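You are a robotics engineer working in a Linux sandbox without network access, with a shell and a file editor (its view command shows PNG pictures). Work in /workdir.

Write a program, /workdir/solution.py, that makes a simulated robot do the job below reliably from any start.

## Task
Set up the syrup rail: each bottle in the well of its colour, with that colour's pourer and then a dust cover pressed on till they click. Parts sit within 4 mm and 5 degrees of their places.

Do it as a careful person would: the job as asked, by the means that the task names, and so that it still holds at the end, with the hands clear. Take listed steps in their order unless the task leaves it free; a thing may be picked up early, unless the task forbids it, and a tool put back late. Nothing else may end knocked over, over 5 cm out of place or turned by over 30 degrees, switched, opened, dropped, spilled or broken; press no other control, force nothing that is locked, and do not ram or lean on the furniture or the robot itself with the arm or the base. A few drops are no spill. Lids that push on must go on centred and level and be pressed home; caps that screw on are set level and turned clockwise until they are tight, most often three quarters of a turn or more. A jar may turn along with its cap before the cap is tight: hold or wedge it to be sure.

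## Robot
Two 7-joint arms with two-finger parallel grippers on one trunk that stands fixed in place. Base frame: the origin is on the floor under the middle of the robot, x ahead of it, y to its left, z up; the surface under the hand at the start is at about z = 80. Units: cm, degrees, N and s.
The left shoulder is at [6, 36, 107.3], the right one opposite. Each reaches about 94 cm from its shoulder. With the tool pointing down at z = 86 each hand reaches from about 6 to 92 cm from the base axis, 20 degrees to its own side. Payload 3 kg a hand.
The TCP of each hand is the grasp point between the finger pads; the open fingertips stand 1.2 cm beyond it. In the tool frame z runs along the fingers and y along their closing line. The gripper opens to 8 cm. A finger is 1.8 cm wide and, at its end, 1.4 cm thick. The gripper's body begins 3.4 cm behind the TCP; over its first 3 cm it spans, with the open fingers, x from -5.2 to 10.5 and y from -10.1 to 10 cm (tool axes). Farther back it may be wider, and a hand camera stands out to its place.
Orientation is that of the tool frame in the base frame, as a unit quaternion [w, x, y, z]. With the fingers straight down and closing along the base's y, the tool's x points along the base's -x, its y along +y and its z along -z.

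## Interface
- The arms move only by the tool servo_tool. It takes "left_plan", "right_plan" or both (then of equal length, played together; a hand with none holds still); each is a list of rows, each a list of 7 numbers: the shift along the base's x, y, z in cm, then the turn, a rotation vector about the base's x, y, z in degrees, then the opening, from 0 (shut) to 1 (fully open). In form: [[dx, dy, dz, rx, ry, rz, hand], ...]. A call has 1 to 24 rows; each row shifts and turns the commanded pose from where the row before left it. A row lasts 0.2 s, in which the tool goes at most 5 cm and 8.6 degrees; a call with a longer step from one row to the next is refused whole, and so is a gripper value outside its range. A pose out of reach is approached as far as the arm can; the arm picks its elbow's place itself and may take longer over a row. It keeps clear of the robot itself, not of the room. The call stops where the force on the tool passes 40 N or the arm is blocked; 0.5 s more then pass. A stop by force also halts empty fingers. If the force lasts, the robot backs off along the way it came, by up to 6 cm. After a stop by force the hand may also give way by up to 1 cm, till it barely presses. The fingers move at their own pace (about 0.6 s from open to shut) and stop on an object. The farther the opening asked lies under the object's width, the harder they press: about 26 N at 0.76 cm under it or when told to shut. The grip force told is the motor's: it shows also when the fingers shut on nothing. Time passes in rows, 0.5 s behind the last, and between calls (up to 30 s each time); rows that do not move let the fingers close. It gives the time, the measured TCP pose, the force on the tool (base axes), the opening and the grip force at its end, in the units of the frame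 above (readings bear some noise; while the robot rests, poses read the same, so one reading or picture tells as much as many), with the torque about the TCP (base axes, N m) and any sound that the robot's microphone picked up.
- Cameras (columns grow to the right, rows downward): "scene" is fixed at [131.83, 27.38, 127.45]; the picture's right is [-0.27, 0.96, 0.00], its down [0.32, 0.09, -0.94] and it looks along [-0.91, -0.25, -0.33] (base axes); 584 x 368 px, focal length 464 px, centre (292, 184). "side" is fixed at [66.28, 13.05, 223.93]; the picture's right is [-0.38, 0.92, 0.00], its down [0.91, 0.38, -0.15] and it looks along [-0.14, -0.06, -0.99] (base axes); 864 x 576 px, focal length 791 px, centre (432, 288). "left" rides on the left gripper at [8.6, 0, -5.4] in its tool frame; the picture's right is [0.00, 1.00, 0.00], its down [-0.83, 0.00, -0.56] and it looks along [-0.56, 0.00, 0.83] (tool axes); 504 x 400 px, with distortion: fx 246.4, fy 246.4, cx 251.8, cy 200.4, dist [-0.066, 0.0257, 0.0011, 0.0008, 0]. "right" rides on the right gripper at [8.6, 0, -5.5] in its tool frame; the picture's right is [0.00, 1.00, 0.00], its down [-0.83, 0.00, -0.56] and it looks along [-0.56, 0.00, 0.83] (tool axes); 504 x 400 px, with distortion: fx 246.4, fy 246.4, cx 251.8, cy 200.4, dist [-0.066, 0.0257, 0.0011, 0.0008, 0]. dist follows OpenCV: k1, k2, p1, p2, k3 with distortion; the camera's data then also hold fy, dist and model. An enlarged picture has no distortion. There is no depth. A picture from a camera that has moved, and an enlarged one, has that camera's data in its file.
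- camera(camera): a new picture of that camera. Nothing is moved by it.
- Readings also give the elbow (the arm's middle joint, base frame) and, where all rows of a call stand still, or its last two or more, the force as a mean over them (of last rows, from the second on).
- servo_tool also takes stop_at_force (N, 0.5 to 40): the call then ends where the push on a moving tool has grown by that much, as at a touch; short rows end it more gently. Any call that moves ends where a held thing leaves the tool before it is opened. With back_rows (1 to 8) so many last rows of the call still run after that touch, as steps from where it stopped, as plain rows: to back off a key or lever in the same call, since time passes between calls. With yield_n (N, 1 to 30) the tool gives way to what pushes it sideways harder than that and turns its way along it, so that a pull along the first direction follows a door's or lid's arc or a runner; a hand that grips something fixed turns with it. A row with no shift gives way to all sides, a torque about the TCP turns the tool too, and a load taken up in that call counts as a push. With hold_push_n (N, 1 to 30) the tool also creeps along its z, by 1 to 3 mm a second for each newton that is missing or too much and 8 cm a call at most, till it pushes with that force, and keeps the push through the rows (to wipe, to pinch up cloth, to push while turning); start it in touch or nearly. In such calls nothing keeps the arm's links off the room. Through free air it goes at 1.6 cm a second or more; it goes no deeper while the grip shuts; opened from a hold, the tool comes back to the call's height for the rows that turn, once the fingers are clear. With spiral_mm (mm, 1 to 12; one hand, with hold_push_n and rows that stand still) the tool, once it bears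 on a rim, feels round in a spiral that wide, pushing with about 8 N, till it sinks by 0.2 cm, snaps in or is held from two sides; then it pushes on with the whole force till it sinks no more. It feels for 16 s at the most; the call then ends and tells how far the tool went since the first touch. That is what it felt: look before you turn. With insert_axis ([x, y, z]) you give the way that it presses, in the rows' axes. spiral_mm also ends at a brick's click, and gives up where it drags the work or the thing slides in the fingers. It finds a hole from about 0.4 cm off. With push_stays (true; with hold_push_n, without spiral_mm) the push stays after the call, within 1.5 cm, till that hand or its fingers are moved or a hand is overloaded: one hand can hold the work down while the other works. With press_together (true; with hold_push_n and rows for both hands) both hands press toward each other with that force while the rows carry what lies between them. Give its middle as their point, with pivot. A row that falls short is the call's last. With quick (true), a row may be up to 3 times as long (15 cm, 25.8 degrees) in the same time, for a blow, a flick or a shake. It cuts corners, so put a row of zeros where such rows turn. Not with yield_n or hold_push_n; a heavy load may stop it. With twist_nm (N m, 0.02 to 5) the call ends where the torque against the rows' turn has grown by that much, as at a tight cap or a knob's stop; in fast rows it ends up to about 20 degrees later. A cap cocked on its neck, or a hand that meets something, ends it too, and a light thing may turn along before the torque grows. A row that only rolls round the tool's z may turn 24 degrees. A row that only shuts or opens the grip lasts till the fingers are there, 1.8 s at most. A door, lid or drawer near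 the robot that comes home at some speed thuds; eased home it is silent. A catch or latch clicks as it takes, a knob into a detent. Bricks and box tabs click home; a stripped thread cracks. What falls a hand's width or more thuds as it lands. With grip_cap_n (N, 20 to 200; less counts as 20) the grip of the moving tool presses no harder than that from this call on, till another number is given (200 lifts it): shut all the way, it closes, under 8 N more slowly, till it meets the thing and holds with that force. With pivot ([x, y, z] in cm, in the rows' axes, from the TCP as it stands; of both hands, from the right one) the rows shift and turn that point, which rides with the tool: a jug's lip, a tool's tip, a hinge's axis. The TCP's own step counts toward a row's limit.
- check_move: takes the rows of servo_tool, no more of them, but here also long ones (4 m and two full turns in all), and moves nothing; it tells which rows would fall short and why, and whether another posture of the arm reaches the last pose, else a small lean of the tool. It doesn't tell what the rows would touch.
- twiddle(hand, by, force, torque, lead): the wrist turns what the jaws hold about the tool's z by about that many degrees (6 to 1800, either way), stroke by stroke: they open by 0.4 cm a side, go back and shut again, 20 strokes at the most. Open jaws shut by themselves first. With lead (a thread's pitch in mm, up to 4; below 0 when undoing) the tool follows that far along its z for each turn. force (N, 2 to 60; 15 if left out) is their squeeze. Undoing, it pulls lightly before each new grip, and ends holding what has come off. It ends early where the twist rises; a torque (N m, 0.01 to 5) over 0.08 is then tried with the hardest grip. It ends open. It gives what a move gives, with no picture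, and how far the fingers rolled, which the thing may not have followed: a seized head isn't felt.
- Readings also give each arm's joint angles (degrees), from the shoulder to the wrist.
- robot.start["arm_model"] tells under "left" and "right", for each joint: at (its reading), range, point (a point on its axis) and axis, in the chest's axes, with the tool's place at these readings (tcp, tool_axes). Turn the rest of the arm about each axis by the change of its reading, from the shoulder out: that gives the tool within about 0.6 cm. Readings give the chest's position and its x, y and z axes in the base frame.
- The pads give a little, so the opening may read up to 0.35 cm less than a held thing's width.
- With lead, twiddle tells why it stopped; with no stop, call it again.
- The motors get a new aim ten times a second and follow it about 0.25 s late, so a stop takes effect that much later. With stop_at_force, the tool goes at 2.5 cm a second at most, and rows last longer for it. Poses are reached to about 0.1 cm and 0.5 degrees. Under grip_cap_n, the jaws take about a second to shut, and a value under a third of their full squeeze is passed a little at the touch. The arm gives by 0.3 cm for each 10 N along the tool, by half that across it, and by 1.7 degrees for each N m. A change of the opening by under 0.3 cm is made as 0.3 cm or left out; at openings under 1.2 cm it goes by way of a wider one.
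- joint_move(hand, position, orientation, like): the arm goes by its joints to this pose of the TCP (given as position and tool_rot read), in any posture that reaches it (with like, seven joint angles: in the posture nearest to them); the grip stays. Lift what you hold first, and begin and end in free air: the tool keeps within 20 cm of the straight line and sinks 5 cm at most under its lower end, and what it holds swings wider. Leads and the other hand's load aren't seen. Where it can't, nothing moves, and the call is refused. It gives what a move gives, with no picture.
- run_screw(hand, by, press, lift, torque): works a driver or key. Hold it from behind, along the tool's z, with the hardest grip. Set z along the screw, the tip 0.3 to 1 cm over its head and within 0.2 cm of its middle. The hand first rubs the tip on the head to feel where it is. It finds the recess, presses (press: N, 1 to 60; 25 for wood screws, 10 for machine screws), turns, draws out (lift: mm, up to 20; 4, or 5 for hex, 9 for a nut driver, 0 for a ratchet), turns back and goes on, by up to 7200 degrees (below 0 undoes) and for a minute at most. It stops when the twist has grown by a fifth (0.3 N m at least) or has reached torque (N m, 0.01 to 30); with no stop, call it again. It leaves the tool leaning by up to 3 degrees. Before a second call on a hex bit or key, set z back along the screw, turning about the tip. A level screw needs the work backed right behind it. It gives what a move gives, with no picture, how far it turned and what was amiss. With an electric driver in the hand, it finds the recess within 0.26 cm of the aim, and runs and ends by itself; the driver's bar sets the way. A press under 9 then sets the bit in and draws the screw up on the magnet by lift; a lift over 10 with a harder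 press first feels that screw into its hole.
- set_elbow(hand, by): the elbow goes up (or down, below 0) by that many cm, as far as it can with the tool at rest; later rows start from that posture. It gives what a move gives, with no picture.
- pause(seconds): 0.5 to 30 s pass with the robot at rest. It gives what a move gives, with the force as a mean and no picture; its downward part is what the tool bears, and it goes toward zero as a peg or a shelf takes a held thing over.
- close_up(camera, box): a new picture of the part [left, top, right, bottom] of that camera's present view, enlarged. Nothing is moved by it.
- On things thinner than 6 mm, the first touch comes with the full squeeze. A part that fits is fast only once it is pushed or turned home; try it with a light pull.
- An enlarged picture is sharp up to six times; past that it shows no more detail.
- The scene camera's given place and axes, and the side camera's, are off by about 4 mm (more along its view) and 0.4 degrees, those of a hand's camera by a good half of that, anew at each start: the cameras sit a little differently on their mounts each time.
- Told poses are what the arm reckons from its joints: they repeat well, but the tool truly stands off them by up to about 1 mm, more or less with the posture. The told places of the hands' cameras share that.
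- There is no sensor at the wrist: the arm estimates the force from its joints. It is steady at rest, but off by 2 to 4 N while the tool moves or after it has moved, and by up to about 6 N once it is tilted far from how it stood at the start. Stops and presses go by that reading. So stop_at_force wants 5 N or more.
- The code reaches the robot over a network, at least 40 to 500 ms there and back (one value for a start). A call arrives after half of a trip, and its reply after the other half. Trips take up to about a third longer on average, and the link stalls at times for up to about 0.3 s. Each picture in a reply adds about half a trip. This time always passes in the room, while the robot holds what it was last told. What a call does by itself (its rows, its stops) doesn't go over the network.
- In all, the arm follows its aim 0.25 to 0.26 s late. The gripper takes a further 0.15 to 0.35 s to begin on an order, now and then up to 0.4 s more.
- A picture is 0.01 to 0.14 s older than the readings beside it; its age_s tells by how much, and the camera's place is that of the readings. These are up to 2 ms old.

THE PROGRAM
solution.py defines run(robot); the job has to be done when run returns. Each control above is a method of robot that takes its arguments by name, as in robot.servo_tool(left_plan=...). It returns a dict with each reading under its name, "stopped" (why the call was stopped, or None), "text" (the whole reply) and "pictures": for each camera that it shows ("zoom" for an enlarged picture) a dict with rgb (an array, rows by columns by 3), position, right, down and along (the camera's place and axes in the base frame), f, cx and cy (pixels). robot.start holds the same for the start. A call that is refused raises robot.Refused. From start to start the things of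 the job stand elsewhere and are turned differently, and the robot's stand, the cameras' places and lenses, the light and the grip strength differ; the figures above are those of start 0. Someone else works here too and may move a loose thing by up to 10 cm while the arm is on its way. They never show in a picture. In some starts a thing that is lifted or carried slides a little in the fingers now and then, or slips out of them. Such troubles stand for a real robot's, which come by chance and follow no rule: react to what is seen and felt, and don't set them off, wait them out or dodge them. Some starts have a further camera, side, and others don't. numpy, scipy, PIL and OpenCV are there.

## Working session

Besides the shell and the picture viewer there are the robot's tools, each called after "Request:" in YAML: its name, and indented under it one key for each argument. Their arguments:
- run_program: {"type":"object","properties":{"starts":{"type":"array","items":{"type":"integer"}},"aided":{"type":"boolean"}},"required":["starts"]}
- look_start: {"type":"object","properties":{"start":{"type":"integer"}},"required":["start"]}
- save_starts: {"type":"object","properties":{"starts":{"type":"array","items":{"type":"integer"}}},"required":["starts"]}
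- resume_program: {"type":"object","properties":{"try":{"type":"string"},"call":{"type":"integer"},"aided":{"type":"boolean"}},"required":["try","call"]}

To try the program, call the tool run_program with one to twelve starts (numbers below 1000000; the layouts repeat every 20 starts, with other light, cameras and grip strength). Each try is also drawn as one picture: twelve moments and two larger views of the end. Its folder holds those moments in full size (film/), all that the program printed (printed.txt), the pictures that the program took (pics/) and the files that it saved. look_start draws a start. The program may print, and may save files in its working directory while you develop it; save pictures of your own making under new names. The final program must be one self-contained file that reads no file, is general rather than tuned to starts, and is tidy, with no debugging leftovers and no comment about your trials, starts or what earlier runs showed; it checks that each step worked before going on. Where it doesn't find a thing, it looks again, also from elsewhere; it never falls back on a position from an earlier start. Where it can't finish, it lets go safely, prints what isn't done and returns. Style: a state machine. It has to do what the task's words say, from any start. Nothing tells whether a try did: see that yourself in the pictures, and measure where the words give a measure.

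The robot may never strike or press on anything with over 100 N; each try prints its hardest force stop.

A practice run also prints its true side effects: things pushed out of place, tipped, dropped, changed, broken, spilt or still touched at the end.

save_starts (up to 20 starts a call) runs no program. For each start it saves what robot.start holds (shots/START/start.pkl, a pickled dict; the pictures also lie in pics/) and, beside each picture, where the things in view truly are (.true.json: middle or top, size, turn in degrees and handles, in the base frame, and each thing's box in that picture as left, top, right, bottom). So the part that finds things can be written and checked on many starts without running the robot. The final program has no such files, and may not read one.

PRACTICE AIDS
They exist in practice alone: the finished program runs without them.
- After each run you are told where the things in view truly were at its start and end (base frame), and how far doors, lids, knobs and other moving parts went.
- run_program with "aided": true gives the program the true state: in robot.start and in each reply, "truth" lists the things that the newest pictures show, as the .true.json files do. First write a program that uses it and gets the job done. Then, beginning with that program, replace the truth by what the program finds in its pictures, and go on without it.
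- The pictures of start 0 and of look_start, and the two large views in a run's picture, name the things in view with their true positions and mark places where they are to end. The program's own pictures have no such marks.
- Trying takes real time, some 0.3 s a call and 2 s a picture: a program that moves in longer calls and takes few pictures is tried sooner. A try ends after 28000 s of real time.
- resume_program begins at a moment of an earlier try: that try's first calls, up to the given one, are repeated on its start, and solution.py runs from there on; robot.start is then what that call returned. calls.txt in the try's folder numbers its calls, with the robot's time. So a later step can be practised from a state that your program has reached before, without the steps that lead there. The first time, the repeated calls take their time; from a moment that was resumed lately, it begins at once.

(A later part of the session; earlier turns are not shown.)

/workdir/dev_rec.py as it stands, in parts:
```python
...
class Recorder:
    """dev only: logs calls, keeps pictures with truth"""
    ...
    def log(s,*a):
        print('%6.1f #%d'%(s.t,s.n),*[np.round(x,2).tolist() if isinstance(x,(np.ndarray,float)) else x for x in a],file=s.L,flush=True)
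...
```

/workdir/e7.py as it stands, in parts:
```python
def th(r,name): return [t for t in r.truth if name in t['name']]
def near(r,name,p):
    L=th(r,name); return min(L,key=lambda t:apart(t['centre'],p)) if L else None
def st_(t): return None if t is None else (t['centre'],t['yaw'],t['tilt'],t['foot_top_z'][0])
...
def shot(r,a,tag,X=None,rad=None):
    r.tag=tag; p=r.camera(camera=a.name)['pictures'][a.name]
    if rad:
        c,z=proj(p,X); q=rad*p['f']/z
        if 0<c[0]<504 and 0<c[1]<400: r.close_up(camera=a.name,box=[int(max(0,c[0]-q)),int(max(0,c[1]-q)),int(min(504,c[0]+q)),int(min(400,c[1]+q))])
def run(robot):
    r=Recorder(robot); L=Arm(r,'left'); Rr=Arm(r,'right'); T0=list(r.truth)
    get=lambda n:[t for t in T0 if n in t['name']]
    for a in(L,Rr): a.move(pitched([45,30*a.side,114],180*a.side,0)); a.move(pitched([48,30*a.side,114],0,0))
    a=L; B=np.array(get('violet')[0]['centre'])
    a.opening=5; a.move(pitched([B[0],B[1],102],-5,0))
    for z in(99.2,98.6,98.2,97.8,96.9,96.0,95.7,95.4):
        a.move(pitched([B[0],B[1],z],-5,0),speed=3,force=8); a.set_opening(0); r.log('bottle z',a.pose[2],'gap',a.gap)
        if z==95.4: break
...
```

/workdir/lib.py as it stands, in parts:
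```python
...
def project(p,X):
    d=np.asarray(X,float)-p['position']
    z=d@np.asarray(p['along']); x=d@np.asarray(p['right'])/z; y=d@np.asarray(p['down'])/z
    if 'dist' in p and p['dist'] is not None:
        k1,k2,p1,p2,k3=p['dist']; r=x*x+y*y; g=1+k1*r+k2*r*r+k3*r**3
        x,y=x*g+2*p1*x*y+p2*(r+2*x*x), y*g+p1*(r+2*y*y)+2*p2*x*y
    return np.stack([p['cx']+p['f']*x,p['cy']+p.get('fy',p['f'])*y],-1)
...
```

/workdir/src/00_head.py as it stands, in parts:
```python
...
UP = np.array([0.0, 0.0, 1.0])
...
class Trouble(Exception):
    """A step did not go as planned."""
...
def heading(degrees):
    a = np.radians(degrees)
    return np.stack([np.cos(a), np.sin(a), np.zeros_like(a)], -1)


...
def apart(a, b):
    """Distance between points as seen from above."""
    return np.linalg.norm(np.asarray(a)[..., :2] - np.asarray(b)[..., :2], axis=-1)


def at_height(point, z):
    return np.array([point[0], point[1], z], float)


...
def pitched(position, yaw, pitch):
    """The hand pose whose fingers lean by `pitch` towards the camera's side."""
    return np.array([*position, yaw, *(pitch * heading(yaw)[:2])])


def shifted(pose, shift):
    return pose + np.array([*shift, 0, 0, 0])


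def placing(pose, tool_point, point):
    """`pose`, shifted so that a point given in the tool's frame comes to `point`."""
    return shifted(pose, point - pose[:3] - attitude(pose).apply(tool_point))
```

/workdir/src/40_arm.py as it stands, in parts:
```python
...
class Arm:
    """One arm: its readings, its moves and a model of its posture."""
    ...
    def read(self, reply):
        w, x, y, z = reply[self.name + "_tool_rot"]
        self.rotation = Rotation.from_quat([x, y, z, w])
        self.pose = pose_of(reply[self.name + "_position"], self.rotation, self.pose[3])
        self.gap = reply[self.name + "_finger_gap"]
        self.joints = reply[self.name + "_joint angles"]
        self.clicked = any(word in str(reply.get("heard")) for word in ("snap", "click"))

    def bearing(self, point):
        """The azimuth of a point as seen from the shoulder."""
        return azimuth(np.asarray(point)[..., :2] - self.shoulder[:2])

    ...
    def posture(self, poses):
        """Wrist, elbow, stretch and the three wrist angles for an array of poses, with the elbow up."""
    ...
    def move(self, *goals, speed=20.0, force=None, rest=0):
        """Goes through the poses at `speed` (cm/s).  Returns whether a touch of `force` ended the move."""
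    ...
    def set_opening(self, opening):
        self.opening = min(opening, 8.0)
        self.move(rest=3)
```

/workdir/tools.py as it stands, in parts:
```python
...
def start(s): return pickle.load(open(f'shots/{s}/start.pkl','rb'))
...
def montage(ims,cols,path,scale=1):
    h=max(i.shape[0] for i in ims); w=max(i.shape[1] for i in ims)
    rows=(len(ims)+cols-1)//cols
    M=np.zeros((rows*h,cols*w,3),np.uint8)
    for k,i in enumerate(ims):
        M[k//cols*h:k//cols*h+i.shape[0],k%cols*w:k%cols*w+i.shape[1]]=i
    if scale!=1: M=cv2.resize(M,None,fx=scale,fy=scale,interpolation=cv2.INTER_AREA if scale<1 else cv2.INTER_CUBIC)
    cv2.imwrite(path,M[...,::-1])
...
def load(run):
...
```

Request:
run_program:
  starts: [0]
  aided: true

```text
start 0: the program ran to its end; ended at 166 s after 91 calls; force stops 0; side effects: none; picture: runs/011_start0/film.png
truly, at the start (base frame, cm): syrup rail middle [62.5, 4.8, 82.3], turned -94.0 degrees; grenadine syrup bottle middle [59.6, 32.9, 89.6], turned -78.0 degrees; honey syrup bottle middle [49.9, 41.1, 89.6], turned -98.0 degrees; mint syrup bottle middle [58.9, 41.8, 89.6], turned -81.0 degrees; violet syrup bottle middle [50.6, 32.2, 89.6], turned -90.0 degrees; red pourer middle [52.5, -33.2, 85.3], turned -76.0 degrees; clear dust cover middle [57.8, -19.5, 84.9], turned -76.0 degrees; yellow pourer middle [49.6, -21.5, 85.3], turned -76.0 degrees; clear dust cover middle [59.3, -25.3, 84.9], turned -76.0 degrees; green pourer middle [53.9, -39.0, 85.3], turned -76.0 degrees; clear dust cover middle [60.7, -31.1, 84.9], turned -76.0 degrees; purple pourer middle [51.0, -27.3, 85.3], turned -76.0 degrees; clear dust cover middle [62.2, -36.9, 84.9], turned -76.0 degrees; pourer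 board middle [56.1, -29.2, 81.7], turned -76.0 degrees; syrup bottle board middle [54.7, 37.0, 80.4], turned -86.0 degrees; shot glass middle [73.0, -38.0, 83.0], turned -90.0 degrees
truly, at the end (base frame, cm): syrup rail middle [62.5, 4.8, 82.3], turned -94.0 degrees; grenadine syrup bottle middle [59.6, 32.9, 89.6], turned -78.0 degrees; honey syrup bottle middle [49.9, 41.1, 89.6], turned -98.0 degrees; mint syrup bottle middle [58.9, 41.8, 89.6], turned -81.0 degrees; violet syrup bottle middle [50.6, 32.2, 89.6], turned -82.0 degrees; red pourer middle [52.3, -33.2, 85.3], turned -76.0 degrees; clear dust cover middle [57.6, -19.5, 84.9], turned -76.0 degrees; yellow pourer middle [49.4, -21.7, 85.3], turned -76.0 degrees; clear dust cover middle [59.0, -25.3, 84.9], turned -76.0 degrees; green pourer middle [53.8, -39.0, 85.3], turned -76.0 degrees; clear dust cover middle [60.5, -31.1, 84.9], turned -76.0 degrees; purple pourer middle [50.8, -27.4, 85.3], turned -76.0 degrees; clear dust cover middle [62.0, -37.0, 84.9], turned -76.0 degrees; syrup bottle board middle [54.7, 37.0, 80.4], turned -86.0 degrees; bottle cap middle [71.5, 46.4, 91.6], turned -80.0 degrees; pourer board middle [55.9, -29.2, 81.7], turned -76.0 degrees
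```

```bash
cd /workdir && cat runs/011_start0/log.txt | cut -c1-190; python - <<'EOF'
from tools import *
D=load('011_start0')
ims=[d['p']['rgb'] for d in D if d['tag']=='profile' and d['key']=='zoom']+[d['p']['rgb'] for d in D if d['tag']=='held'][:3]
montage(ims,3,'v/a.png',1)
exec(open('src/00_head.py').read()); exec(open('src/40_arm.py').read())
class Rb: start=start(0)
E=[]
for h in('left','right'):
    a=Arm(Rb,h)
    for l in open('runs/011_start0/joints.txt'):
        f=l.split(';')
        if f[0]!=h: continue
        p,q,j=map(eval,f[1:]); a.read({h+'_position':p,h+'_tool_rot':q,h+'_finger_gap':0,h+'_joint angles':j})
        _,_,st,tw,be,ro=a.posture(a.pose[None]); E.append([abs(j[4]),tw[0],j[5],be[0],j[6],ro[0],j[3],st[0]])
print(np.round(E[::7]).astype(int).tolist())
EOF
```

```text
  20.2 #9 bottle z 99.23 gap 2.52
  24.7 #12 bottle z 98.58 gap 2.52
  29.1 #15 bottle z 98.17 gap 2.52
  33.6 #18 bottle z 97.8 gap 3.25
  38.7 #21 bottle z 96.87 gap 3.25
  43.2 #24 bottle z 96.01 gap 3.28
  47.6 #27 bottle z 95.85 gap 3.05
  52.1 #30 bottle z 95.45 gap 3.44
  54.2 #32 lifted [50.61, 32.23, 98.4, -5.04, -0.01, -0.23] 3.02 ([50.6, 32.2, 92.2], -83.0, 0, 83.4)
  56.8 #33 down [50.63, 32.24, 95.83, -5.16, -0.12, -0.11] 3.02
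  69.7 #40 yellow 0 [49.6, -21.46, 86.54, 14.25, 0.01, -0.11] gap 0.81 [49.6, -21.5, 85.3]
  71.8 #42   lifted [49.55, -21.43, 90.59, 14.14, 0.13, -0.1] 0.81 ([49.5, -21.5, 89.3], -76.0, 0, 85.3)
  82.1 #48 profile pose [56.06, 4.99, 99.94, -76.03, 0.12, 0.34] ([56.1, 5.0, 98.6], -166.0, 0, 94.7)
  93.8 #52   down 86.55
 107.7 #60 purple -90 [50.86, -27.27, 86.49, -75.87, -0.36, 0.28] gap 0.81 [51.0, -27.3, 85.3]
 109.8 #62   lifted [50.89, -27.27, 90.47, -76.03, -0.36, 0.28] 0.81 ([50.9, -27.4, 89.3], -76.0, 3, 85.3)
 112.6 #63   down 86.47
 123.8 #69 red -90 [52.56, -33.2, 87.28, -76.19, 0.22, -0.46] gap 0.81 [52.5, -33.2, 85.3]
 125.9 #71   lifted [52.55, -33.19, 91.29, -76.19, 0.15, -0.55] 0.81 ([52.5, -33.2, 89.4], -76.0, 6, 85.3)
 128.8 #72   down 87.3
 141.2 #78 green -45 [53.87, -38.95, 86.46, -31.32, -0.09, -0.33] gap 0.81 [53.9, -39.0, 85.3]
 143.3 #80   lifted [53.85, -38.97, 90.52, -31.32, -0.09, -0.33] 0.81 ([53.8, -39.0, 89.4], -76.0, 2, 85.3)
 146.1 #81   down 86.47
[[0, 0, 72, 72, 9, 9, 138, 41], [12, 0, 47, 46, -171, -180, 144, 38], [12, 0, 46, 45, -171, -180, 144, 38], [10, 0, 42, 42, -172, -180, 145, 37], [10, 0, 42, 42, -173, -181, 145, 37], [1, 0, 68, 68, -61, -62, 121, 49], [10, 0, 72, 71, -163, -172, 133, 43], [7, 0, 58, 58, -69, -65, 101, 57], [0, 0, 36, 36, -93, -93, 145, 37], [4, 0, 55, 55, -98, -101, 137, 42], [4, 1, 50, 50, -98, -100, 139, 40], [7, 1, 29, 29, -157, -152, 141, 39]]
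```

View /workdir/v/a.png

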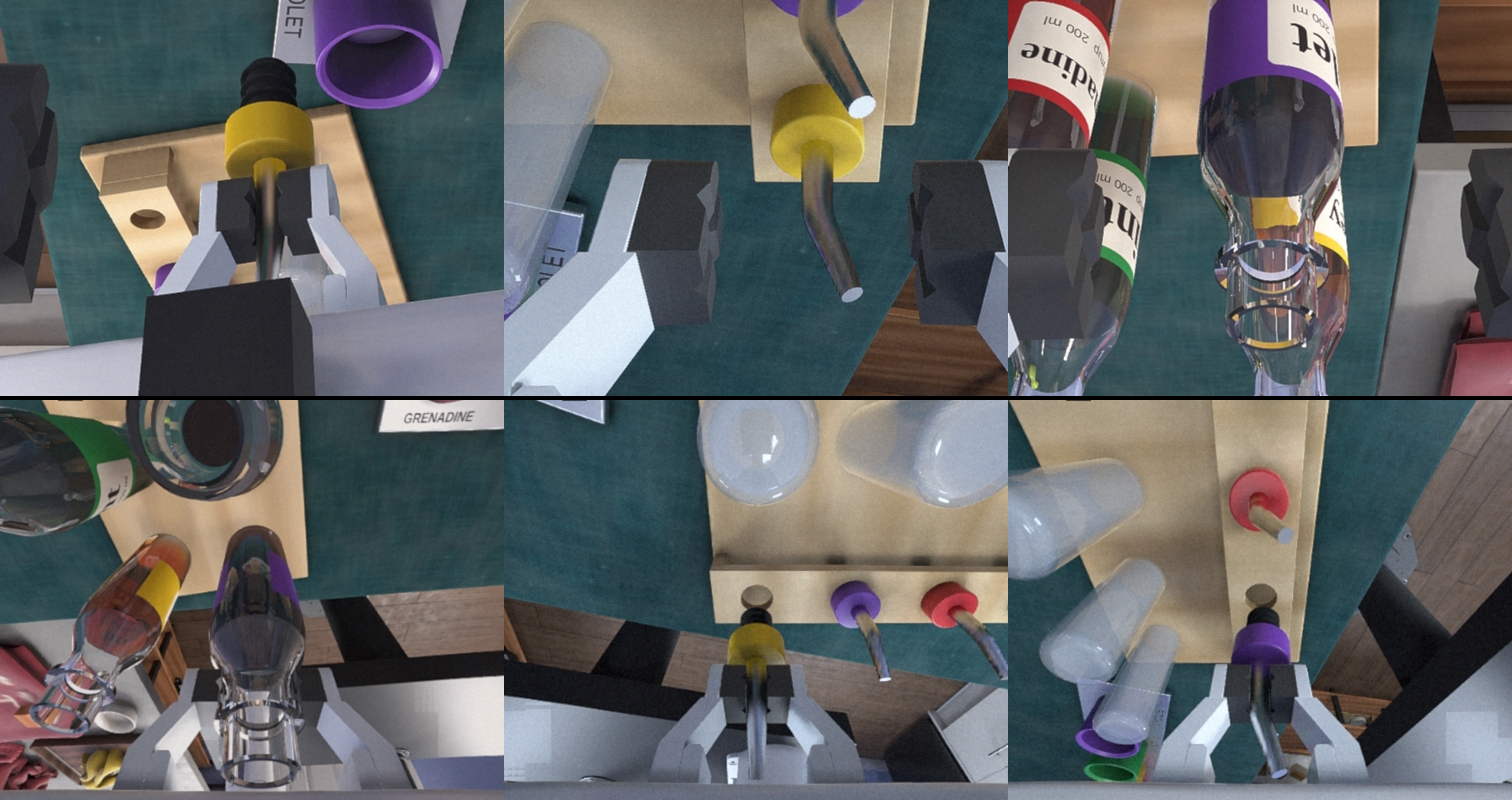

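```bash
cd /workdir
python - <<'EOF'
s=open('e7.py').read()
s=s[:s.index('def run(')]
open('dev_util.py','w').write(s)
EOF
cat > e8.py <<'EOF'
def run(robot):
    r=Recorder(robot); L=Arm(r,'left'); Rr=Arm(r,'right'); T0=list(r.truth)
    get=lambda n:[t for t in T0 if n in t['name']]
    rng=default_rng(int(robot.start['left_position'][0]*100))
    rail=get('syrup rail')[0]; ax=heading(rail['yaw']); nrm=np.cross(UP,ax); W=[np.array(rail['centre'])+k*7.95*ax for k in(-1.5,-.5,.5,1.5)]
    for a in(L,Rr): a.move(pitched([45,30*a.side,114],180*a.side,0)); a.move(pitched([42,28*a.side,118],0,20),rest=1); shot(r,a,'survey0')
    def drop(a,name,to,speed):
        a.opening=a.gap+.6; p0=a.pose[:3].copy()
        a.move(shifted(a.pose,to),speed=speed,rest=8); a.set_opening(6); q=a.pose.copy(); q[2]=116; a.move(q,rest=3)
        old=[t['centre'] for t in th(r,name)]; r.tag='x'; r.camera(camera='scene'); T=th(r,name); r.camera(camera=a.name); T+=th(r,name)
        T=[t for t in T if all(apart(t['centre'],c)>.7 for c in seen)]
        t=min(T,key=lambda t:apart(t['centre'],p0)) if T else None
        if t: seen.append(t['centre'])
        r.log('DROP',name,p0,np.array(to),'->',st_(t),apart(t['centre'],p0) if t else None)
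    seen=[t['centre'] for t in get('cover')]
    a=L
    for name,k in(('violet',3),('grenadine',0),('honey',None),('mint',None)):
      try:
        B=np.array(get(name)[0]['centre']); pit=12 if k==3 else 0
        a.opening=5; a.move(pitched([B[0],B[1],110],-5,pit)); a.move(pitched([B[0],B[1],101],-5,pit)); a.move(pitched([B[0],B[1],95.8+pit/120],-5,pit),speed=3,force=8); a.set_opening(0)
        a.move(shifted(a.pose,[0,0,4.8]),speed=5); z=a.pose[2]; r.log(name,'gap',a.gap)
        if k is not None:
            a.move(pitched([*(W[k]-9*nrm)[:2],z],a.bearing(W[k]),pit),speed=10); a.move(pitched([*W[k][:2],z],a.bearing(W[k]),pit),speed=10,rest=1)
            shot(r,a,'held'); r.log('   held',a.pose,a.gap,st_(near(r,name,W[k])))
            a.move(shifted(a.pose,[0,0,-5.5]),speed=3,force=8); a.set_opening(5); a.move(shifted(a.pose,[0,0,15]))
        elif name=='honey':
            a.move(pitched([50,27,z-rng.choice([0,2.5])],-5,0),speed=10); drop(a,name,[0,-7,0],10)
        else:
            y=rng.uniform(-20,60); a.move(pitched([58,36,z],y,0),speed=10); a.move(pitched([58,36,z-3.5],y,-30),speed=5); drop(a,name,[0,0,0],10)
      except Trouble as e: r.log('TROUBLE',name,e); a.set_opening(6); a.move(shifted(a.pose,[0,0,116-a.pose[2]]))
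    a.move(pitched([40,48,118],0,10)); a=Rr
    jobs=[(get('yellow pourer')[0],W[1]-9*nrm,104.5,[0,0,1]),(get('purple pourer')[0],[50,-10,0],88,[0,6,0]),(get('red pourer')[0],[70,-20,0],104.5,[0,5,0]),(get('green pourer')[0],None,98,[0,0,4])]
    C=get('cover'); jobs+=[(C[0],W[2]-8*nrm,111,4*nrm),(C[1],[49,-2,0],89,[0,6,0]),(C[2],[74,-14,0],111,[0,0,2]),(C[3],None,103,[0,0,4])]
    for t,to,z,mv in jobs:
      try:
        P=np.array(t['centre']); yaw=t['yaw']+90; cover='cover' in t['name']
        a.opening=5 if cover else 2.6; a.move(pitched([P[0],P[1],112],yaw,0)); a.move(pitched([P[0],P[1],92],yaw,0))
        if a.move(pitched([P[0],P[1],86.6 if cover else 86.2],yaw,0),speed=3,force=8): raise Trouble('touch')
        a.set_opening(0); shot(r,a,'gripped'); a.move(shifted(a.pose,[0,0,4]),speed=5); a.move(shifted(a.pose,[0,0,max(z,98)-a.pose[2]]),rest=1)
        shot(r,a,'held'); r.log('   held',a.pose,a.gap,st_(near(r,t['name'],P)))
        if a.gap<.2: raise Trouble('empty')
        if to is not None:
            if z<98: a.move(pitched([to[0],to[1],98],yaw,0))
            a.move(pitched([to[0],to[1],z],yaw,0))
        drop(a,t['name'],mv,10)
      except Trouble as e: r.log('TROUBLE',t['name'],e); a.set_opening(6); a.move(shifted(a.pose,[0,0,116-a.pose[2]]))
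    things={}
    for a,other in((Rr,L),(L,Rr)):
        for p in([42,28*a.side,118],[48,8*a.side,118],[58,22*a.side,116]):
            a.move(pitched(p,a.bearing(p),20),rest=1); shot(r,a,'survey')
            for t in r.truth:
                if any(n in t['name'] for n in('cover',' pourer','syrup bottle')) and 'board' not in t['name'] and t['centre'][2]>75: things[(t['name'],round(t['centre'][0]),round(t['centre'][1]))]=t
        for t in list(things.values()):
            c=np.array(t['centre'])
            if (c[1]>15)!=(a is L) or (t['tilt']<10 and 'bottle' in t['name'] and c[1]<20): continue
            for d in(-7,7):
                try:
                    p=pitched([0,0,0],a.bearing(c),20); p=placing(p,[8.6,0,-5.4],at_height(c,116)+d*heading(a.bearing(c)+90)); a.move(p,rest=1)
                    shot(r,a,'close '+t['name']+' %.1f %.1f'%tuple(c[:2]),c,12 if 'bottle' in t['name'] else 7)
                except Trouble as e: r.log('TROUBLE look',e)
        a.move(pitched([40,48*a.side,118],0,10))
EOF
cat src/00_head.py src/40_arm.py dev_rec.py dev_util.py e8.py > solution.py; python -c "import solution"
```

```text
(no output)
```

Request:
run_program:
  starts: [21,22,23,25,26,27]
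  aided: true

```text
start 21: the program ran to its end; ended at 362 s after 228 calls; force stops 0; side effects: none; picture: runs/012_start21/film.png
truly, at the start (base frame, cm): syrup rail middle [62.0, 6.5, 82.3], turned -77.0 degrees; grenadine syrup bottle middle [58.6, 31.9, 89.6], turned -86.0 degrees; honey syrup bottle middle [50.2, 41.5, 89.6], turned -106.0 degrees; mint syrup bottle middle [59.2, 40.9, 89.6], turned -89.0 degrees; violet syrup bottle middle [49.6, 32.5, 89.6], turned -98.0 degrees; red pourer middle [53.5, -30.0, 85.3], turned -79.0 degrees; clear dust cover middle [59.5, -16.5, 84.9], turned -79.0 degrees; yellow pourer middle [51.1, -18.2, 85.3], turned -79.0 degrees; clear dust cover middle [60.7, -22.4, 84.9], turned -79.0 degrees; green pourer middle [54.7, -35.9, 85.3], turned -79.0 degrees; clear dust cover middle [61.9, -28.3, 84.9], turned -79.0 degrees; purple pourer middle [52.3, -24.1, 85.3], turned -79.0 degrees; clear dust cover middle [63.1, -34.2, 84.9], turned -79.0 degrees; pourer board middle [57.3, -26.2, 81.7], turned -79.0 degrees; syrup bottle board middle [54.4, 36.7, 80.4], turned -94.0 degrees; bottle cap middle [71.5, 46.4, 91.6], turned -80.0 degrees
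truly, at the end (base frame, cm): syrup rail middle [62.0, 6.5, 82.3], turned -77.0 degrees; grenadine syrup bottle middle [59.4, 18.3, 89.5], turned -99.0 degrees; honey syrup bottle middle [50.1, 24.9, 88.7], turned -107.0 degrees; mint syrup bottle middle [62.3, 41.8, 83.4], turned -31.0 degrees; violet syrup bottle middle [64.7, -5.1, 89.5], turned -128.0 degrees; red pourer middle [70.2, -17.2, 84.0], turned -77.0 degrees; clear dust cover middle [52.2, 4.3, 81.7], turned 87.0 degrees; yellow pourer middle [52.4, 8.2, 84.0], turned -79.0 degrees; clear dust cover middle [58.1, -17.3, 82.6], turned -160.0 degrees; green pourer middle [52.6, -35.2, 85.3], turned -75.0 degrees; clear dust cover middle [78.3, -11.3, 81.7], turned -62.0 degrees; purple pourer middle [48.0, -3.8, 81.3], turned 179.0 degrees; clear dust cover middle [61.1, -40.4, 82.2], turned 25.0 degrees; bottle cap middle [71.5, 46.4, 91.6], turned -80.0 degrees; syrup bottle board middle [54.4, 36.7, 80.4], turned -94.0 degrees

start 22: the program ran to its end; ended at 279 s after 204 calls; force stops 0; side effects: none; picture: runs/012_start22/film.png
truly, at the start (base frame, cm): syrup rail middle [60.0, 6.1, 82.3], turned -91.0 degrees; grenadine syrup bottle middle [62.4, 30.1, 89.6], turned -82.0 degrees; honey syrup bottle middle [53.4, 39.0, 89.6], turned -102.0 degrees; mint syrup bottle middle [62.4, 39.1, 89.6], turned -85.0 degrees; violet syrup bottle middle [53.4, 30.0, 89.6], turned -94.0 degrees; red pourer middle [51.3, -28.8, 85.3], turned -111.0 degrees; clear dust cover middle [63.6, -20.7, 84.9], turned -111.0 degrees; yellow pourer middle [55.7, -17.6, 85.3], turned -111.0 degrees; clear dust cover middle [61.4, -26.3, 84.9], turned -111.0 degrees; green pourer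 middle [49.1, -34.4, 85.3], turned -111.0 degrees; clear dust cover middle [59.2, -31.9, 84.9], turned -111.0 degrees; purple pourer middle [53.5, -23.2, 85.3], turned -111.0 degrees; clear dust cover middle [57.0, -37.5, 84.9], turned -111.0 degrees; pourer board middle [56.6, -27.6, 81.7], turned -111.0 degrees; shot glass middle [73.0, -38.0, 83.0], turned -90.0 degrees; bottle cap middle [90.1, 33.6, 111.2], turned -102.0 degrees
truly, at the end (base frame, cm): syrup rail middle [60.0, 6.1, 82.3], turned -91.0 degrees; grenadine syrup bottle middle [60.2, 18.0, 89.5], turned -95.0 degrees; honey syrup bottle middle [46.6, 13.6, 82.5], turned -16.0 degrees; mint syrup bottle middle [65.1, 38.5, 83.4], turned -81.0 degrees; violet syrup bottle middle [59.7, -5.9, 89.5], turned -128.0 degrees; red pourer middle [70.2, -16.2, 84.0], turned -111.0 degrees; clear dust cover middle [62.9, -21.4, 84.9], turned -111.0 degrees; yellow pourer middle [51.1, 10.3, 84.0], turned -111.0 degrees; clear dust cover middle [60.5, -26.7, 84.9], turned -114.0 degrees; green pourer middle [42.2, -24.9, 81.3], turned 40.0 degrees; clear dust cover middle [58.6, -31.9, 84.9], turned -112.0 degrees; purple pourer middle [51.0, -4.3, 81.3], turned 144.0 degrees; clear dust cover middle [55.6, -37.5, 84.9], turned -114.0 degrees; bottle cap middle [71.5, 46.4, 91.6], turned -80.0 degrees; syrup bottle board middle [57.9, 34.6, 80.4], turned -90.0 degrees; pourer board middle [54.9, -27.8, 81.7], turned -117.0 degrees

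start 23: the program ran to its end; ended at 319 s after 228 calls; force stops 1, the hardest at 49 N; side effects: none; picture: runs/012_start23/film.png
truly, at the start (base frame, cm): syrup rail middle [62.7, 4.4, 82.3], turned -115.0 degrees; grenadine syrup bottle middle [59.2, 32.6, 89.6], turned -78.0 degrees; honey syrup bottle middle [49.6, 41.0, 89.6], turned -98.0 degrees; mint syrup bottle middle [58.6, 41.6, 89.6], turned -81.0 degrees; violet syrup bottle middle [50.2, 32.0, 89.6], turned -90.0 degrees; red pourer middle [47.7, -32.8, 85.3], turned -90.0 degrees; clear dust cover middle [56.1, -20.8, 84.9], turned -90.0 degrees; yellow pourer middle [47.6, -20.8, 85.3], turned -90.0 degrees; clear dust cover middle [56.1, -26.8, 84.9], turned -90.0 degrees; green pourer middle [47.7, -38.8, 85.3], turned -90.0 degrees; clear dust cover middle [56.2, -32.8, 84.9], turned -90.0 degrees; purple pourer middle [47.6, -26.8, 85.3], turned -90.0 degrees; clear dust cover middle [56.2, -38.8, 84.9], turned -90.0 degrees; pourer board middle [52.1, -29.8, 81.7], turned -90.0 degrees; syrup bottle board middle [54.4, 36.8, 80.4], turned -86.0 degrees; shot glass middle [73.0, -38.0, 83.0], turned -90.0 degrees
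truly, at the end (base frame, cm): syrup rail middle [62.4, 7.2, 82.3], turned -118.0 degrees; grenadine syrup bottle middle [68.0, 17.8, 89.5], turned -96.0 degrees; honey syrup bottle middle [49.4, 16.8, 88.7], turned -107.0 degrees; mint syrup bottle middle [63.3, 31.9, 83.4], turned -101.0 degrees; violet syrup bottle middle [56.8, -3.4, 89.5], turned -118.0 degrees; red pourer middle [69.9, -18.1, 84.0], turned -89.0 degrees; clear dust cover middle [50.0, 5.1, 81.7], turned 135.0 degrees; yellow pourer middle [56.3, 11.9, 84.0], turned -90.0 degrees; clear dust cover middle [47.7, -0.6, 81.7], turned -117.0 degrees; green pourer middle [47.7, -38.6, 85.3], turned -78.0 degrees; clear dust cover middle [75.1, -7.9, 81.7], turned -13.0 degrees; purple pourer middle [46.6, -4.1, 81.3], turned -144.0 degrees; clear dust cover middle [57.4, -44.5, 82.2], turned 161.0 degrees; bottle cap middle [71.5, 46.4, 91.6], turned -80.0 degrees; syrup bottle board middle [54.4, 36.8, 80.4], turned -86.0 degrees; pourer board middle [52.1, -29.7, 81.7], turned -90.0 degrees

start 25: the program ran to its end; ended at 319 s after 241 calls; force stops 0; side effects: none; picture: runs/012_start25/film.png
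truly, at the start (base frame, cm): syrup rail middle [63.9, 5.4, 82.3], turned -77.0 degrees; grenadine syrup bottle middle [61.6, 32.5, 89.6], turned -83.0 degrees; honey syrup bottle middle [52.7, 41.7, 89.6], turned -103.0 degrees; mint syrup bottle middle [61.7, 41.5, 89.6], turned -86.0 degrees; violet syrup bottle middle [52.6, 32.7, 89.6], turned -95.0 degrees; red pourer middle [55.5, -33.2, 85.3], turned -94.0 degrees; clear dust cover middle [64.8, -21.8, 84.9], turned -94.0 degrees; yellow pourer middle [56.3, -21.2, 85.3], turned -94.0 degrees; clear dust cover middle [64.4, -27.8, 84.9], turned -94.0 degrees; green pourer middle [55.1, -39.2, 85.3], turned -94.0 degrees; clear dust cover middle [64.0, -33.8, 84.9], turned -94.0 degrees; purple pourer middle [55.9, -27.2, 85.3], turned -94.0 degrees; clear dust cover middle [63.6, -39.7, 84.9], turned -94.0 degrees; pourer board middle [60.2, -30.5, 81.7], turned -94.0 degrees; shot glass middle [73.0, -38.0, 83.0], turned -90.0 degrees; highball glass middle [82.0, -46.0, 87.3], turned -90.0 degrees
truly, at the end (base frame, cm): syrup rail middle [63.9, 5.4, 82.3], turned -77.0 degrees; grenadine syrup bottle middle [61.2, 17.1, 89.5], turned -97.0 degrees; honey syrup bottle middle [50.5, 24.4, 88.7], turned -104.0 degrees; mint syrup bottle middle [62.1, 36.3, 83.4], turned -77.0 degrees; violet syrup bottle middle [66.7, -6.3, 89.5], turned -125.0 degrees; red pourer middle [70.0, -16.7, 84.0], turned -94.0 degrees; clear dust cover middle [55.3, -3.3, 81.7], turned -45.0 degrees; yellow pourer middle [54.0, 7.2, 84.0], turned -93.0 degrees; clear dust cover middle [49.0, 6.7, 81.7], turned 180.0 degrees; green pourer middle [43.3, -48.3, 81.3], turned -162.0 degrees; clear dust cover middle [76.8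, -8.4, 81.7], turned -25.0 degrees; purple pourer middle [49.6, -2.8, 81.3], turned 15.0 degrees; clear dust cover middle [66.5, -50.8, 81.7], turned -105.0 degrees; bottle cap middle [71.5, 46.4, 91.6], turned -80.0 degrees; syrup bottle board middle [57.2, 37.1, 80.4], turned -91.0 degrees

start 26: the program ran to its end; ended at 308 s after 206 calls; force stops 0; side effects: syr pourer green on the floor; picture: runs/012_start26/film.png
truly, at the start (base frame, cm): syrup rail middle [65.0, 3.4, 82.3], turned -93.0 degrees; grenadine syrup bottle middle [61.1, 30.4, 89.6], turned -73.0 degrees; honey syrup bottle middle [50.9, 38.0, 89.6], turned -93.0 degrees; mint syrup bottle middle [59.8, 39.3, 89.6], turned -76.0 degrees; violet syrup bottle middle [52.2, 29.1, 89.6], turned -85.0 degrees; red pourer middle [52.3, -30.9, 85.3], turned -102.0 degrees; clear dust cover middle [63.2, -21.0, 84.9], turned -102.0 degrees; yellow pourer middle [54.9, -19.2, 85.3], turned -102.0 degrees; clear dust cover middle [61.9, -26.9, 84.9], turned -102.0 degrees; green pourer middle [51.0, -36.7, 85.3], turned -102.0 degrees; clear dust cover middle [60.6, -32.7, 84.9], turned -102.0 degrees; purple pourer middle [53.6, -25.0, 85.3], turned -102.0 degrees; clear dust cover middle [59.3, -38.6, 84.9], turned -102.0 degrees; syrup bottle board middle [56.0, 34.2, 80.4], turned -81.0 degrees; pourer board middle [57.3, -28.9, 81.7], turned -102.0 degrees; bottle cap middle [71.5, 46.4, 91.6], turned -80.0 degrees
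truly, at the end (base frame, cm): syrup rail middle [65.0, 3.4, 82.3], turned -93.0 degrees; grenadine syrup bottle middle [65.7, 15.3, 89.5], turned -89.0 degrees; honey syrup bottle middle [49.9, 17.9, 88.7], turned -93.0 degrees; mint syrup bottle middle [65.2, 35.6, 83.4], turned -98.0 degrees; violet syrup bottle middle [64.4, -8.6, 89.5], turned -118.0 degrees; red pourer middle [70.0, -17.7, 84.0], turned -103.0 degrees; clear dust cover middle [64.5, -20.7, 84.9], turned -120.0 degrees; yellow pourer middle [56.2, 7.8, 84.0], turned -102.0 degrees; clear dust cover middle [70.0, -27.4, 81.7], turned -43.0 degrees; green pourer middle [23.9, -119.5, 1.3], turned 85.0 degrees; clear dust cover middle [57.2, -27.1, 82.6], turned -160.0 degrees; purple pourer middle [50.1, -3.4, 81.3], turned 161.0 degrees; clear dust cover middle [62.4, -40.4, 81.7], turned -119.0 degrees; bottle cap middle [71.5, 46.4, 91.6], turned -80.0 degrees; syrup bottle board middle [56.0, 34.2, 80.4], turned -81.0 degrees

start 27: the program ran to its end; ended at 388 s after 246 calls; force stops 0; side effects: none; picture: runs/012_start27/film.png
truly, at the start (base frame, cm): syrup rail middle [59.3, 9.0, 82.3], turned -87.0 degrees; grenadine syrup bottle middle [61.5, 33.3, 89.6], turned -81.0 degrees; honey syrup bottle middle [52.3, 42.1, 89.6], turned -101.0 degrees; mint syrup bottle middle [61.3, 42.3, 89.6], turned -84.0 degrees; violet syrup bottle middle [52.5, 33.1, 89.6], turned -93.0 degrees; red pourer middle [49.2, -31.9, 85.3], turned -96.0 degrees; clear dust cover middle [59.0, -20.9, 84.9], turned -96.0 degrees; yellow pourer middle [50.6, -20.0, 85.3], turned -96.0 degrees; clear dust cover middle [58.4, -26.9, 84.9], turned -96.0 degrees; green pourer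 middle [48.6, -37.8, 85.3], turned -96.0 degrees; clear dust cover middle [57.7, -32.8, 84.9], turned -96.0 degrees; purple pourer middle [49.9, -25.9, 85.3], turned -96.0 degrees; clear dust cover middle [57.0, -38.8, 84.9], turned -96.0 degrees; pourer board middle [54.1, -29.4, 81.7], turned -96.0 degrees; shot glass middle [73.0, -38.0, 83.0], turned -90.0 degrees; syrup bottle board middle [56.9, 37.7, 80.4], turned -89.0 degrees
truly, at the end (base frame, cm): syrup rail middle [59.3, 9.0, 82.3], turned -87.0 degrees; grenadine syrup bottle middle [58.7, 21.0, 89.5], turned -91.0 degrees; honey syrup bottle middle [50.3, 24.4, 88.7], turned -101.0 degrees; mint syrup bottle middle [65.0, 37.2, 83.4], turned -76.0 degrees; violet syrup bottle middle [59.9, -2.9, 89.5], turned -129.0 degrees; red pourer middle [70.2, -18.5, 84.0], turned -97.0 degrees; clear dust cover middle [48.6, 6.3, 81.7], turned -84.0 degrees; yellow pourer middle [50.1, 12.6, 84.0], turned -96.0 degrees; clear dust cover middle [50.7, 2.0, 81.7], turned -61.0 degrees; green pourer middle [48.5, -37.9, 85.3], turned -97.0 degrees; clear dust cover middle [74.1, -14.0, 84.0], turned -92.0 degrees; purple pourer middle [46.2, -1.7, 81.3], turned -168.0 degrees; clear dust cover middle [57.1, -38.7, 84.9], turned -96.0 degrees; bottle cap middle [71.5, 46.4, 91.6], turned -80.0 degrees; syrup bottle board middle [56.9, 37.7, 80.4], turned -89.0 degrees; pourer board middle [54.1, -29.4, 81.7], turned -97.0 degrees
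```

```bash
cd /workdir && for s in 21 22 23 25 26 27; do echo == $s; grep -E "DROP|TROUBLE|!.*(force|block|short|left the)" runs/012_start$s/log.txt | sed -E 's/^ *[0-9.]+ #[0-9]+ //; s/clear dust //; s/DROP //; s/([0-9])\.([0-9])[0-9]/\1.\2/g; s/, /,/g' | cut -c1-130; done
```

```text
== 21
honey [50.1,27.0,98.1] [0,-7,0] -> ([50.1,24.9,88.7],-107.0,0,80.0) 2.1
mint [58.0,36.0,97.0] [0,0,0] -> ([62.3,41.8,83.4],-31.0,90,80.4) 7.1
yellow pourer [52.3,8.3,104.4] [0,0,1] -> ([52.4,8.2,84.0],-79.0,0,80.0) 0.1
purple pourer [49.9,-10.1,88.0] [0,6,0] -> ([49.7,-3.7,81.3],12.0,92,79.6) 6.4
red pourer [70.0,-19.9,104.5] [0,5,0] -> ([70.2,-17.2,84.0],-77.0,0,80.0) 2.7
green pourer [54.7,-35.7,97.9] [0,0,4] -> ([52.6,-35.2,85.3],-75.0,0,81.3) 2.1
cover [55.1,0.8,111.0] [3.9,0.9,-0.0] -> ([52.2,4.3,81.7],87.0,90,79.6) 4.5
TROUBLE cover touch
cover [74.0,-14.0,111.0] [0,0,2] -> ([78.3,-11.3,81.7],-62.0,90,79.6) 5.0
TROUBLE cover empty
== 22
honey [50.0,26.9,100.6] [0,-7,0] -> ([46.6,13.6,82.5],-16.0,90,79.7) 13.8
mint [58.1,35.9,96.9] [0,0,0] -> ([65.1,38.5,83.4],-81.0,90,80.6) 7.4
yellow pourer [51.0,10.2,104.5] [0,0,1] -> ([51.1,10.3,84.0],-111.0,0,80.0) 0.0
purple pourer [50.0,-10.0,88.0] [0,6,0] -> ([51.0,-4.3,81.3],144.0,92,79.7) 5.8
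red pourer [70.0,-19.8,104.4] [0,5,0] -> ([70.2,-16.2,84.0],-111.0,0,80.0) 3.6
green pourer [49.0,-34.2,98.0] [0,0,4] -> ([42.2,-24.9,81.3],40.0,92,79.6) 11.6
TROUBLE cover touch
TROUBLE cover touch
TROUBLE cover touch
TROUBLE cover touch
== 23
honey [50.0,26.9,98.1] [0,-7,0] -> ([49.4,16.8,88.7],-107.0,0,80.0) 10.1
mint [58.0,36.0,97.0] [0,0,0] -> ([63.3,31.9,83.4],-101.0,90,80.1) 6.6
yellow pourer [56.1,11.8,104.3] [0,0,1] -> ([56.3,11.9,84.0],-90.0,0,80.0) 0.1
purple pourer [50.0,-10.0,88.0] [0,6,0] -> ([49.1,-2.7,81.3],162.0,92,79.7) 7.4
red pourer [70.0,-19.9,104.3] [0,5,0] -> ([69.9,-18.1,84.0],-89.0,0,80.0) 1.8
green pourer [47.7,-38.6,97.9] [0,0,4] -> ([47.7,-38.6,85.3],-78.0,0,81.3) 0.1
cover [53.7,4.0,110.9] [3.6,-1.6,0.0] -> ([50.2,4.9,81.7],136.0,90,79.7) 3.6
   ! stopped in row 3 (right hand): the force on the tool passed its limit at 49 N (the reading  
TROUBLE cover the right hand met something
cover [74.0,-14.0,110.9] [0,0,2] -> ([75.1,-7.9,81.7],-13.0,90,79.6) 6.2
TROUBLE cover empty
== 25
honey [50.0,26.9,98.1] [0,-7,0] -> ([50.5,24.4,88.7],-104.0,0,80.0) 2.5
mint [57.9,35.9,97.1] [0,0,0] -> ([62.1,36.3,83.4],-77.0,90,80.4) 4.1
yellow pourer [54.2,7.2,104.5] [0,0,1] -> ([54.0,7.2,84.0],-93.0,0,80.0) 0.2
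purple pourer [50.0,-9.9,87.9] [0,6,0] -> ([49.1,-2.8,81.3],176.0,92,79.6) 7.2
red pourer [70.0,-20.0,104.4] [0,5,0] -> ([70.0,-16.7,84.0],-94.0,0,80.0) 3.3
green pourer [55.0,-39.1,98.0] [0,0,4] -> ([43.3,-48.3,81.3],-162.0,92,79.7) 14.9
cover [56.9,-0.2,110.9] [3.9,0.9,-0.0] -> ([55.4,-3.3,81.7],-45.0,90,79.6) 3.4
cover [49.0,-2.0,88.9] [0,6,0] -> ([49.0,6.7,81.7],180.0,90,79.6) 8.7
cover [74.0,-13.8,110.9] [0,0,2] -> ([76.8,-8.4,81.7],-25.0,90,79.6) 6.1
cover [63.6,-39.7,103.0] [0,0,4] -> ([66.5,-50.8,81.7],-105.0,90,79.3) 11.4
== 26
honey [49.9,27.0,100.5] [0,-7,0] -> ([49.9,17.9,88.7],-93.0,0,80.0) 9.1
mint [58.0,35.9,97.1] [0,0,0] -> ([65.2,35.6,83.4],-98.0,90,80.5) 7.1
yellow pourer [56.2,7.8,104.4] [0,0,1] -> ([56.2,7.8,84.0],-102.0,0,80.0) 0.0
purple pourer [50.0,-10.0,87.9] [0,6,0] -> ([50.1,-3.4,81.3],161.0,92,79.7) 6.6
red pourer [70.1,-19.9,104.4] [0,5,0] -> ([70.0,-17.7,84.0],-103.0,0,80.0) 2.2
green pourer [50.9,-36.7,97.9] [0,0,4] -> ([23.9,-119.5,1.3],85.0,92,-0.5) 87.1
TROUBLE cover touch
   ! stopped in row 3 (right hand): the held thing left the tool; the commanded pose is now the thud 
TROUBLE cover the part slipped out of the right hand
TROUBLE cover empty
TROUBLE cover empty
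== 27
honey [50.0,26.9,100.6] [0,-7,0] -> ([50.3,24.4,88.7],-101.0,0,80.0) 2.5
mint [58.1,36.0,97.0] [0,0,0] -> ([65.0,37.2,83.4],-76.0,90,80.1) 6.9
yellow pourer [50.1,12.6,104.3] [0,0,1] -> ([50.1,12.6,84.0],-96.0,0,80.0) 0.0
purple pourer [49.9,-9.8,88.0] [0,6,0] -> ([49.3,-1.4,81.3],171.0,92,79.7) 8.4
red pourer [70.0,-20.1,104.4] [0,5,0] -> ([70.2,-18.5,84.0],-97.0,0,80.0) 1.6
green pourer [48.5,-37.8,97.9] [0,0,4] -> ([48.5,-37.9,85.3],-97.0,0,81.3) 0.1
cover [51.6,4.6,110.9] [3.9,0.2,-0.0] -> ([48.7,4.4,81.7],-87.0,90,79.7) 2.9
cover [49.1,-2.0,88.9] [0,6,0] -> ([50.7,2.0,81.7],-61.0,90,79.2) 4.3
cover [74.0,-13.9,111.0] [0,0,2] -> ([74.1,-14.0,84.0],-92.0,0,80.0) 0.0
cover [57.0,-38.8,103.0] [0,0,4] -> ([48.6,6.3,81.7],-84.0,90,79.2) 45.9
```

```bash
cd /workdir && python - <<'EOF'
from tools import *
ims=[]
for s in (21,22,23,25,26,27):
    D=load(f'012_start{s}')
    L=[d for d in D if d['tag']=='survey']
    ims.append(L[1]['p']['rgb'][:300])
montage(ims,3,'v/a.png',1)
EOF
```

```text
(no output)
```

View /workdir/v/a.png

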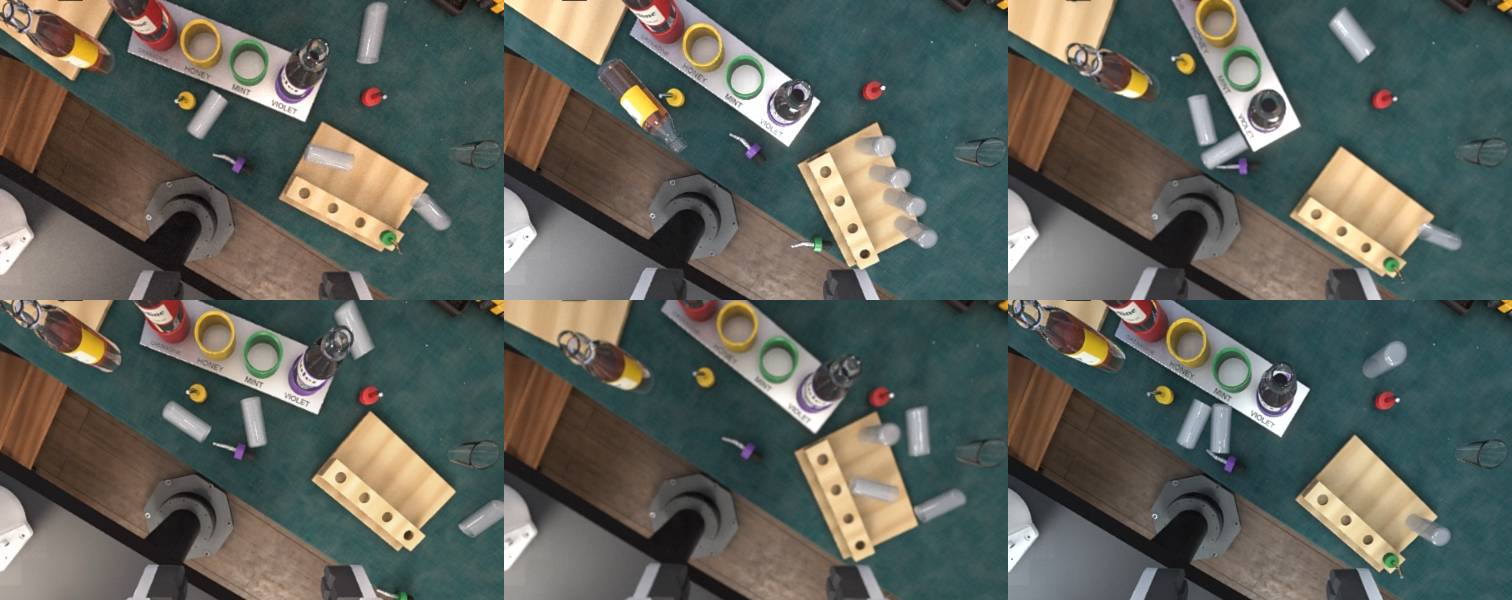

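```bash
cd /workdir
python - <<'EOF'
from tools import *
for s in (21,22,26):
    D=load(f'012_start{s}'); last=None
    for d in D:
        b=[t for t in d['truth'] if t['name']=='pourer board']
        if b and (last is None or abs(np.array(b[0]['centre'])-last).max()>.25): last=np.array(b[0]['centre']); print(s,d['n'],d['tag'],last,b[0]['yaw'])
    print([l.split()[1:4] for l in open(f'runs/012_start{s}/log.txt') if 'DROP' in l and 'pourer' in l])
import colorsys
runs=[f'009_start{s}' for s in (8,9,10,14,15,16,18,19)]+[f'012_start{s}' for s in (21,22,23,25,26,27)]
S={}
def add(k,p,X):
    uv=project(p,X)
    uv=uv[(uv[:,0]>2)&(uv[:,0]<500)&(uv[:,1]>2)&(uv[:,1]<262)].round().astype(int)
    if len(uv): S.setdefault(k,[]).append(np.median(p['rgb'][uv[:,1],uv[:,0]],0))
    return len(uv)
a=np.radians(np.arange(0,360,20)); ring=np.stack([np.cos(a),np.sin(a),0*a],-1)
for r in runs:
  for d in load(r):
    if d['tag'] not in('survey','survey0') or (r[:3]=='012' and d['tag']=='survey'): continue
    p=d['p']; T=d['truth']
    S.setdefault('palm',[]).append(np.median(p['rgb'][394:].reshape(-1,3),0))
    for t in T:
        c=np.array(t['centre'])
        if t['name']=='syrup rail':
            ax=np.array([np.cos(np.radians(t['yaw'])),np.sin(np.radians(t['yaw'])),0]); n=np.cross([0,0,1],ax)
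            for k,nm in zip((-1.5,-.5,.5,1.5),'RYGP'): add('well'+nm,p,c+k*7.95*ax+[0,0,2.3]+2.82*ring)
            add('plate',p,c+[0,0,-1.6]+np.linspace(-15,15,20)[:,None]*ax-4.3*n); add('cloth',p,c+[0,0,-2.3]+np.linspace(-10,10,20)[:,None]*ax+9*n)
        elif t['name']=='pourer board': add('wood',p,c+[0,0,-.8]+ring*1.5)
        elif t['name'].endswith(' pourer'): add('collar'+t['name'][0],p,c+[0,0,-.5]+ring*.95)
        elif 'cover' in t['name']: add('covertop',p,c+[0,0,4]+ring*.9)
for k,v in sorted(S.items()):
    v=np.array(v); h=cv2.cvtColor((v[None]/255).astype(np.float32),cv2.COLOR_RGB2HSV)[0]
    if k in('wellR','collarr'): h[:,0]=(h[:,0]+180)%360-180
    print(k,len(v),'H',np.percentile(h[:,0],[0,10,50,90,100]).round(),'S',np.percentile(h[:,1],[0,10,50,90,100]).round(2),'V',np.percentile(h[:,2],[0,50,100]).round(2))
EOF
```

```text
21 4 survey0 [ 57.3 -26.2  81.7] -79.0
21 110 x [ 56.1 -25.8  81.7] -84.0
[['#69', 'DROP', 'yellow'], ['#84', 'DROP', 'purple'], ['#98', 'DROP', 'red'], ['#111', 'DROP', 'green']]
22 4 survey0 [ 56.6 -27.6  81.7] -111.0
22 109 x [ 54.9 -27.9  81.7] -117.0
[['#68', 'DROP', 'yellow'], ['#83', 'DROP', 'purple'], ['#97', 'DROP', 'red'], ['#110', 'DROP', 'green']]
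26 4 survey0 [ 57.3 -28.9  81.7] -102.0
26 109 x [ 55.9 -26.   81.7] -119.0
[['#68', 'DROP', 'yellow'], ['#83', 'DROP', 'purple'], ['#97', 'DROP', 'red'], ['#110', 'DROP', 'green']]
cloth 31 H [172. 175. 184. 190. 197.] S [0.28 0.3  0.36 0.42 0.58] V [0.23 0.29 0.34]
collarg 14 H [101. 107. 118. 124. 129.] S [0.33 0.34 0.36 0.39 0.4 ] V [0.52 0.67 0.83]
collarp 14 H [266. 269. 279. 303. 311.] S [0.24 0.25 0.31 0.33 0.34] V [0.62 0.73 0.87]
collarr 14 H [-2.  2.  4.  7.  9.] S [0.42 0.46 0.5  0.54 0.55] V [0.7  0.84 0.97]
collary 14 H [41. 44. 47. 52. 54.] S [0.4  0.46 0.54 0.58 0.62] V [0.81 0.94 1.  ]
covertop 56 H [  0.  18. 207. 333. 351.] S [0.01 0.02 0.03 0.09 0.12] V [0.62 0.77 0.99]
palm 36 H [  0.  12. 266. 308. 340.] S [0.02 0.03 0.05 0.09 0.24] V [0.46 0.6  1.  ]
plate 36 H [  0.  14. 172. 323. 350.] S [0.   0.02 0.05 0.13 0.22] V [0.47 0.69 1.  ]
wellG 36 H [102. 124. 133. 146. 177.] S [0.18 0.27 0.37 0.47 0.53] V [0.31 0.51 0.64]
wellP 36 H [214. 261. 270. 277. 289.] S [0.22 0.27 0.37 0.45 0.53] V [0.26 0.53 0.73]
wellR 24 H [-128.   -6.   -1.    3.    4.] S [0.1  0.11 0.45 0.58 0.71] V [0.44 0.68 0.97]
wellY 36 H [ 35.  40.  44.  48. 124.] S [0.08 0.31 0.53 0.67 0.69] V [0.44 0.72 0.96]
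wood 14 H [29. 29. 32. 36. 36.] S [0.32 0.34 0.37 0.42 0.45] V [0.63 0.79 0.94]
```

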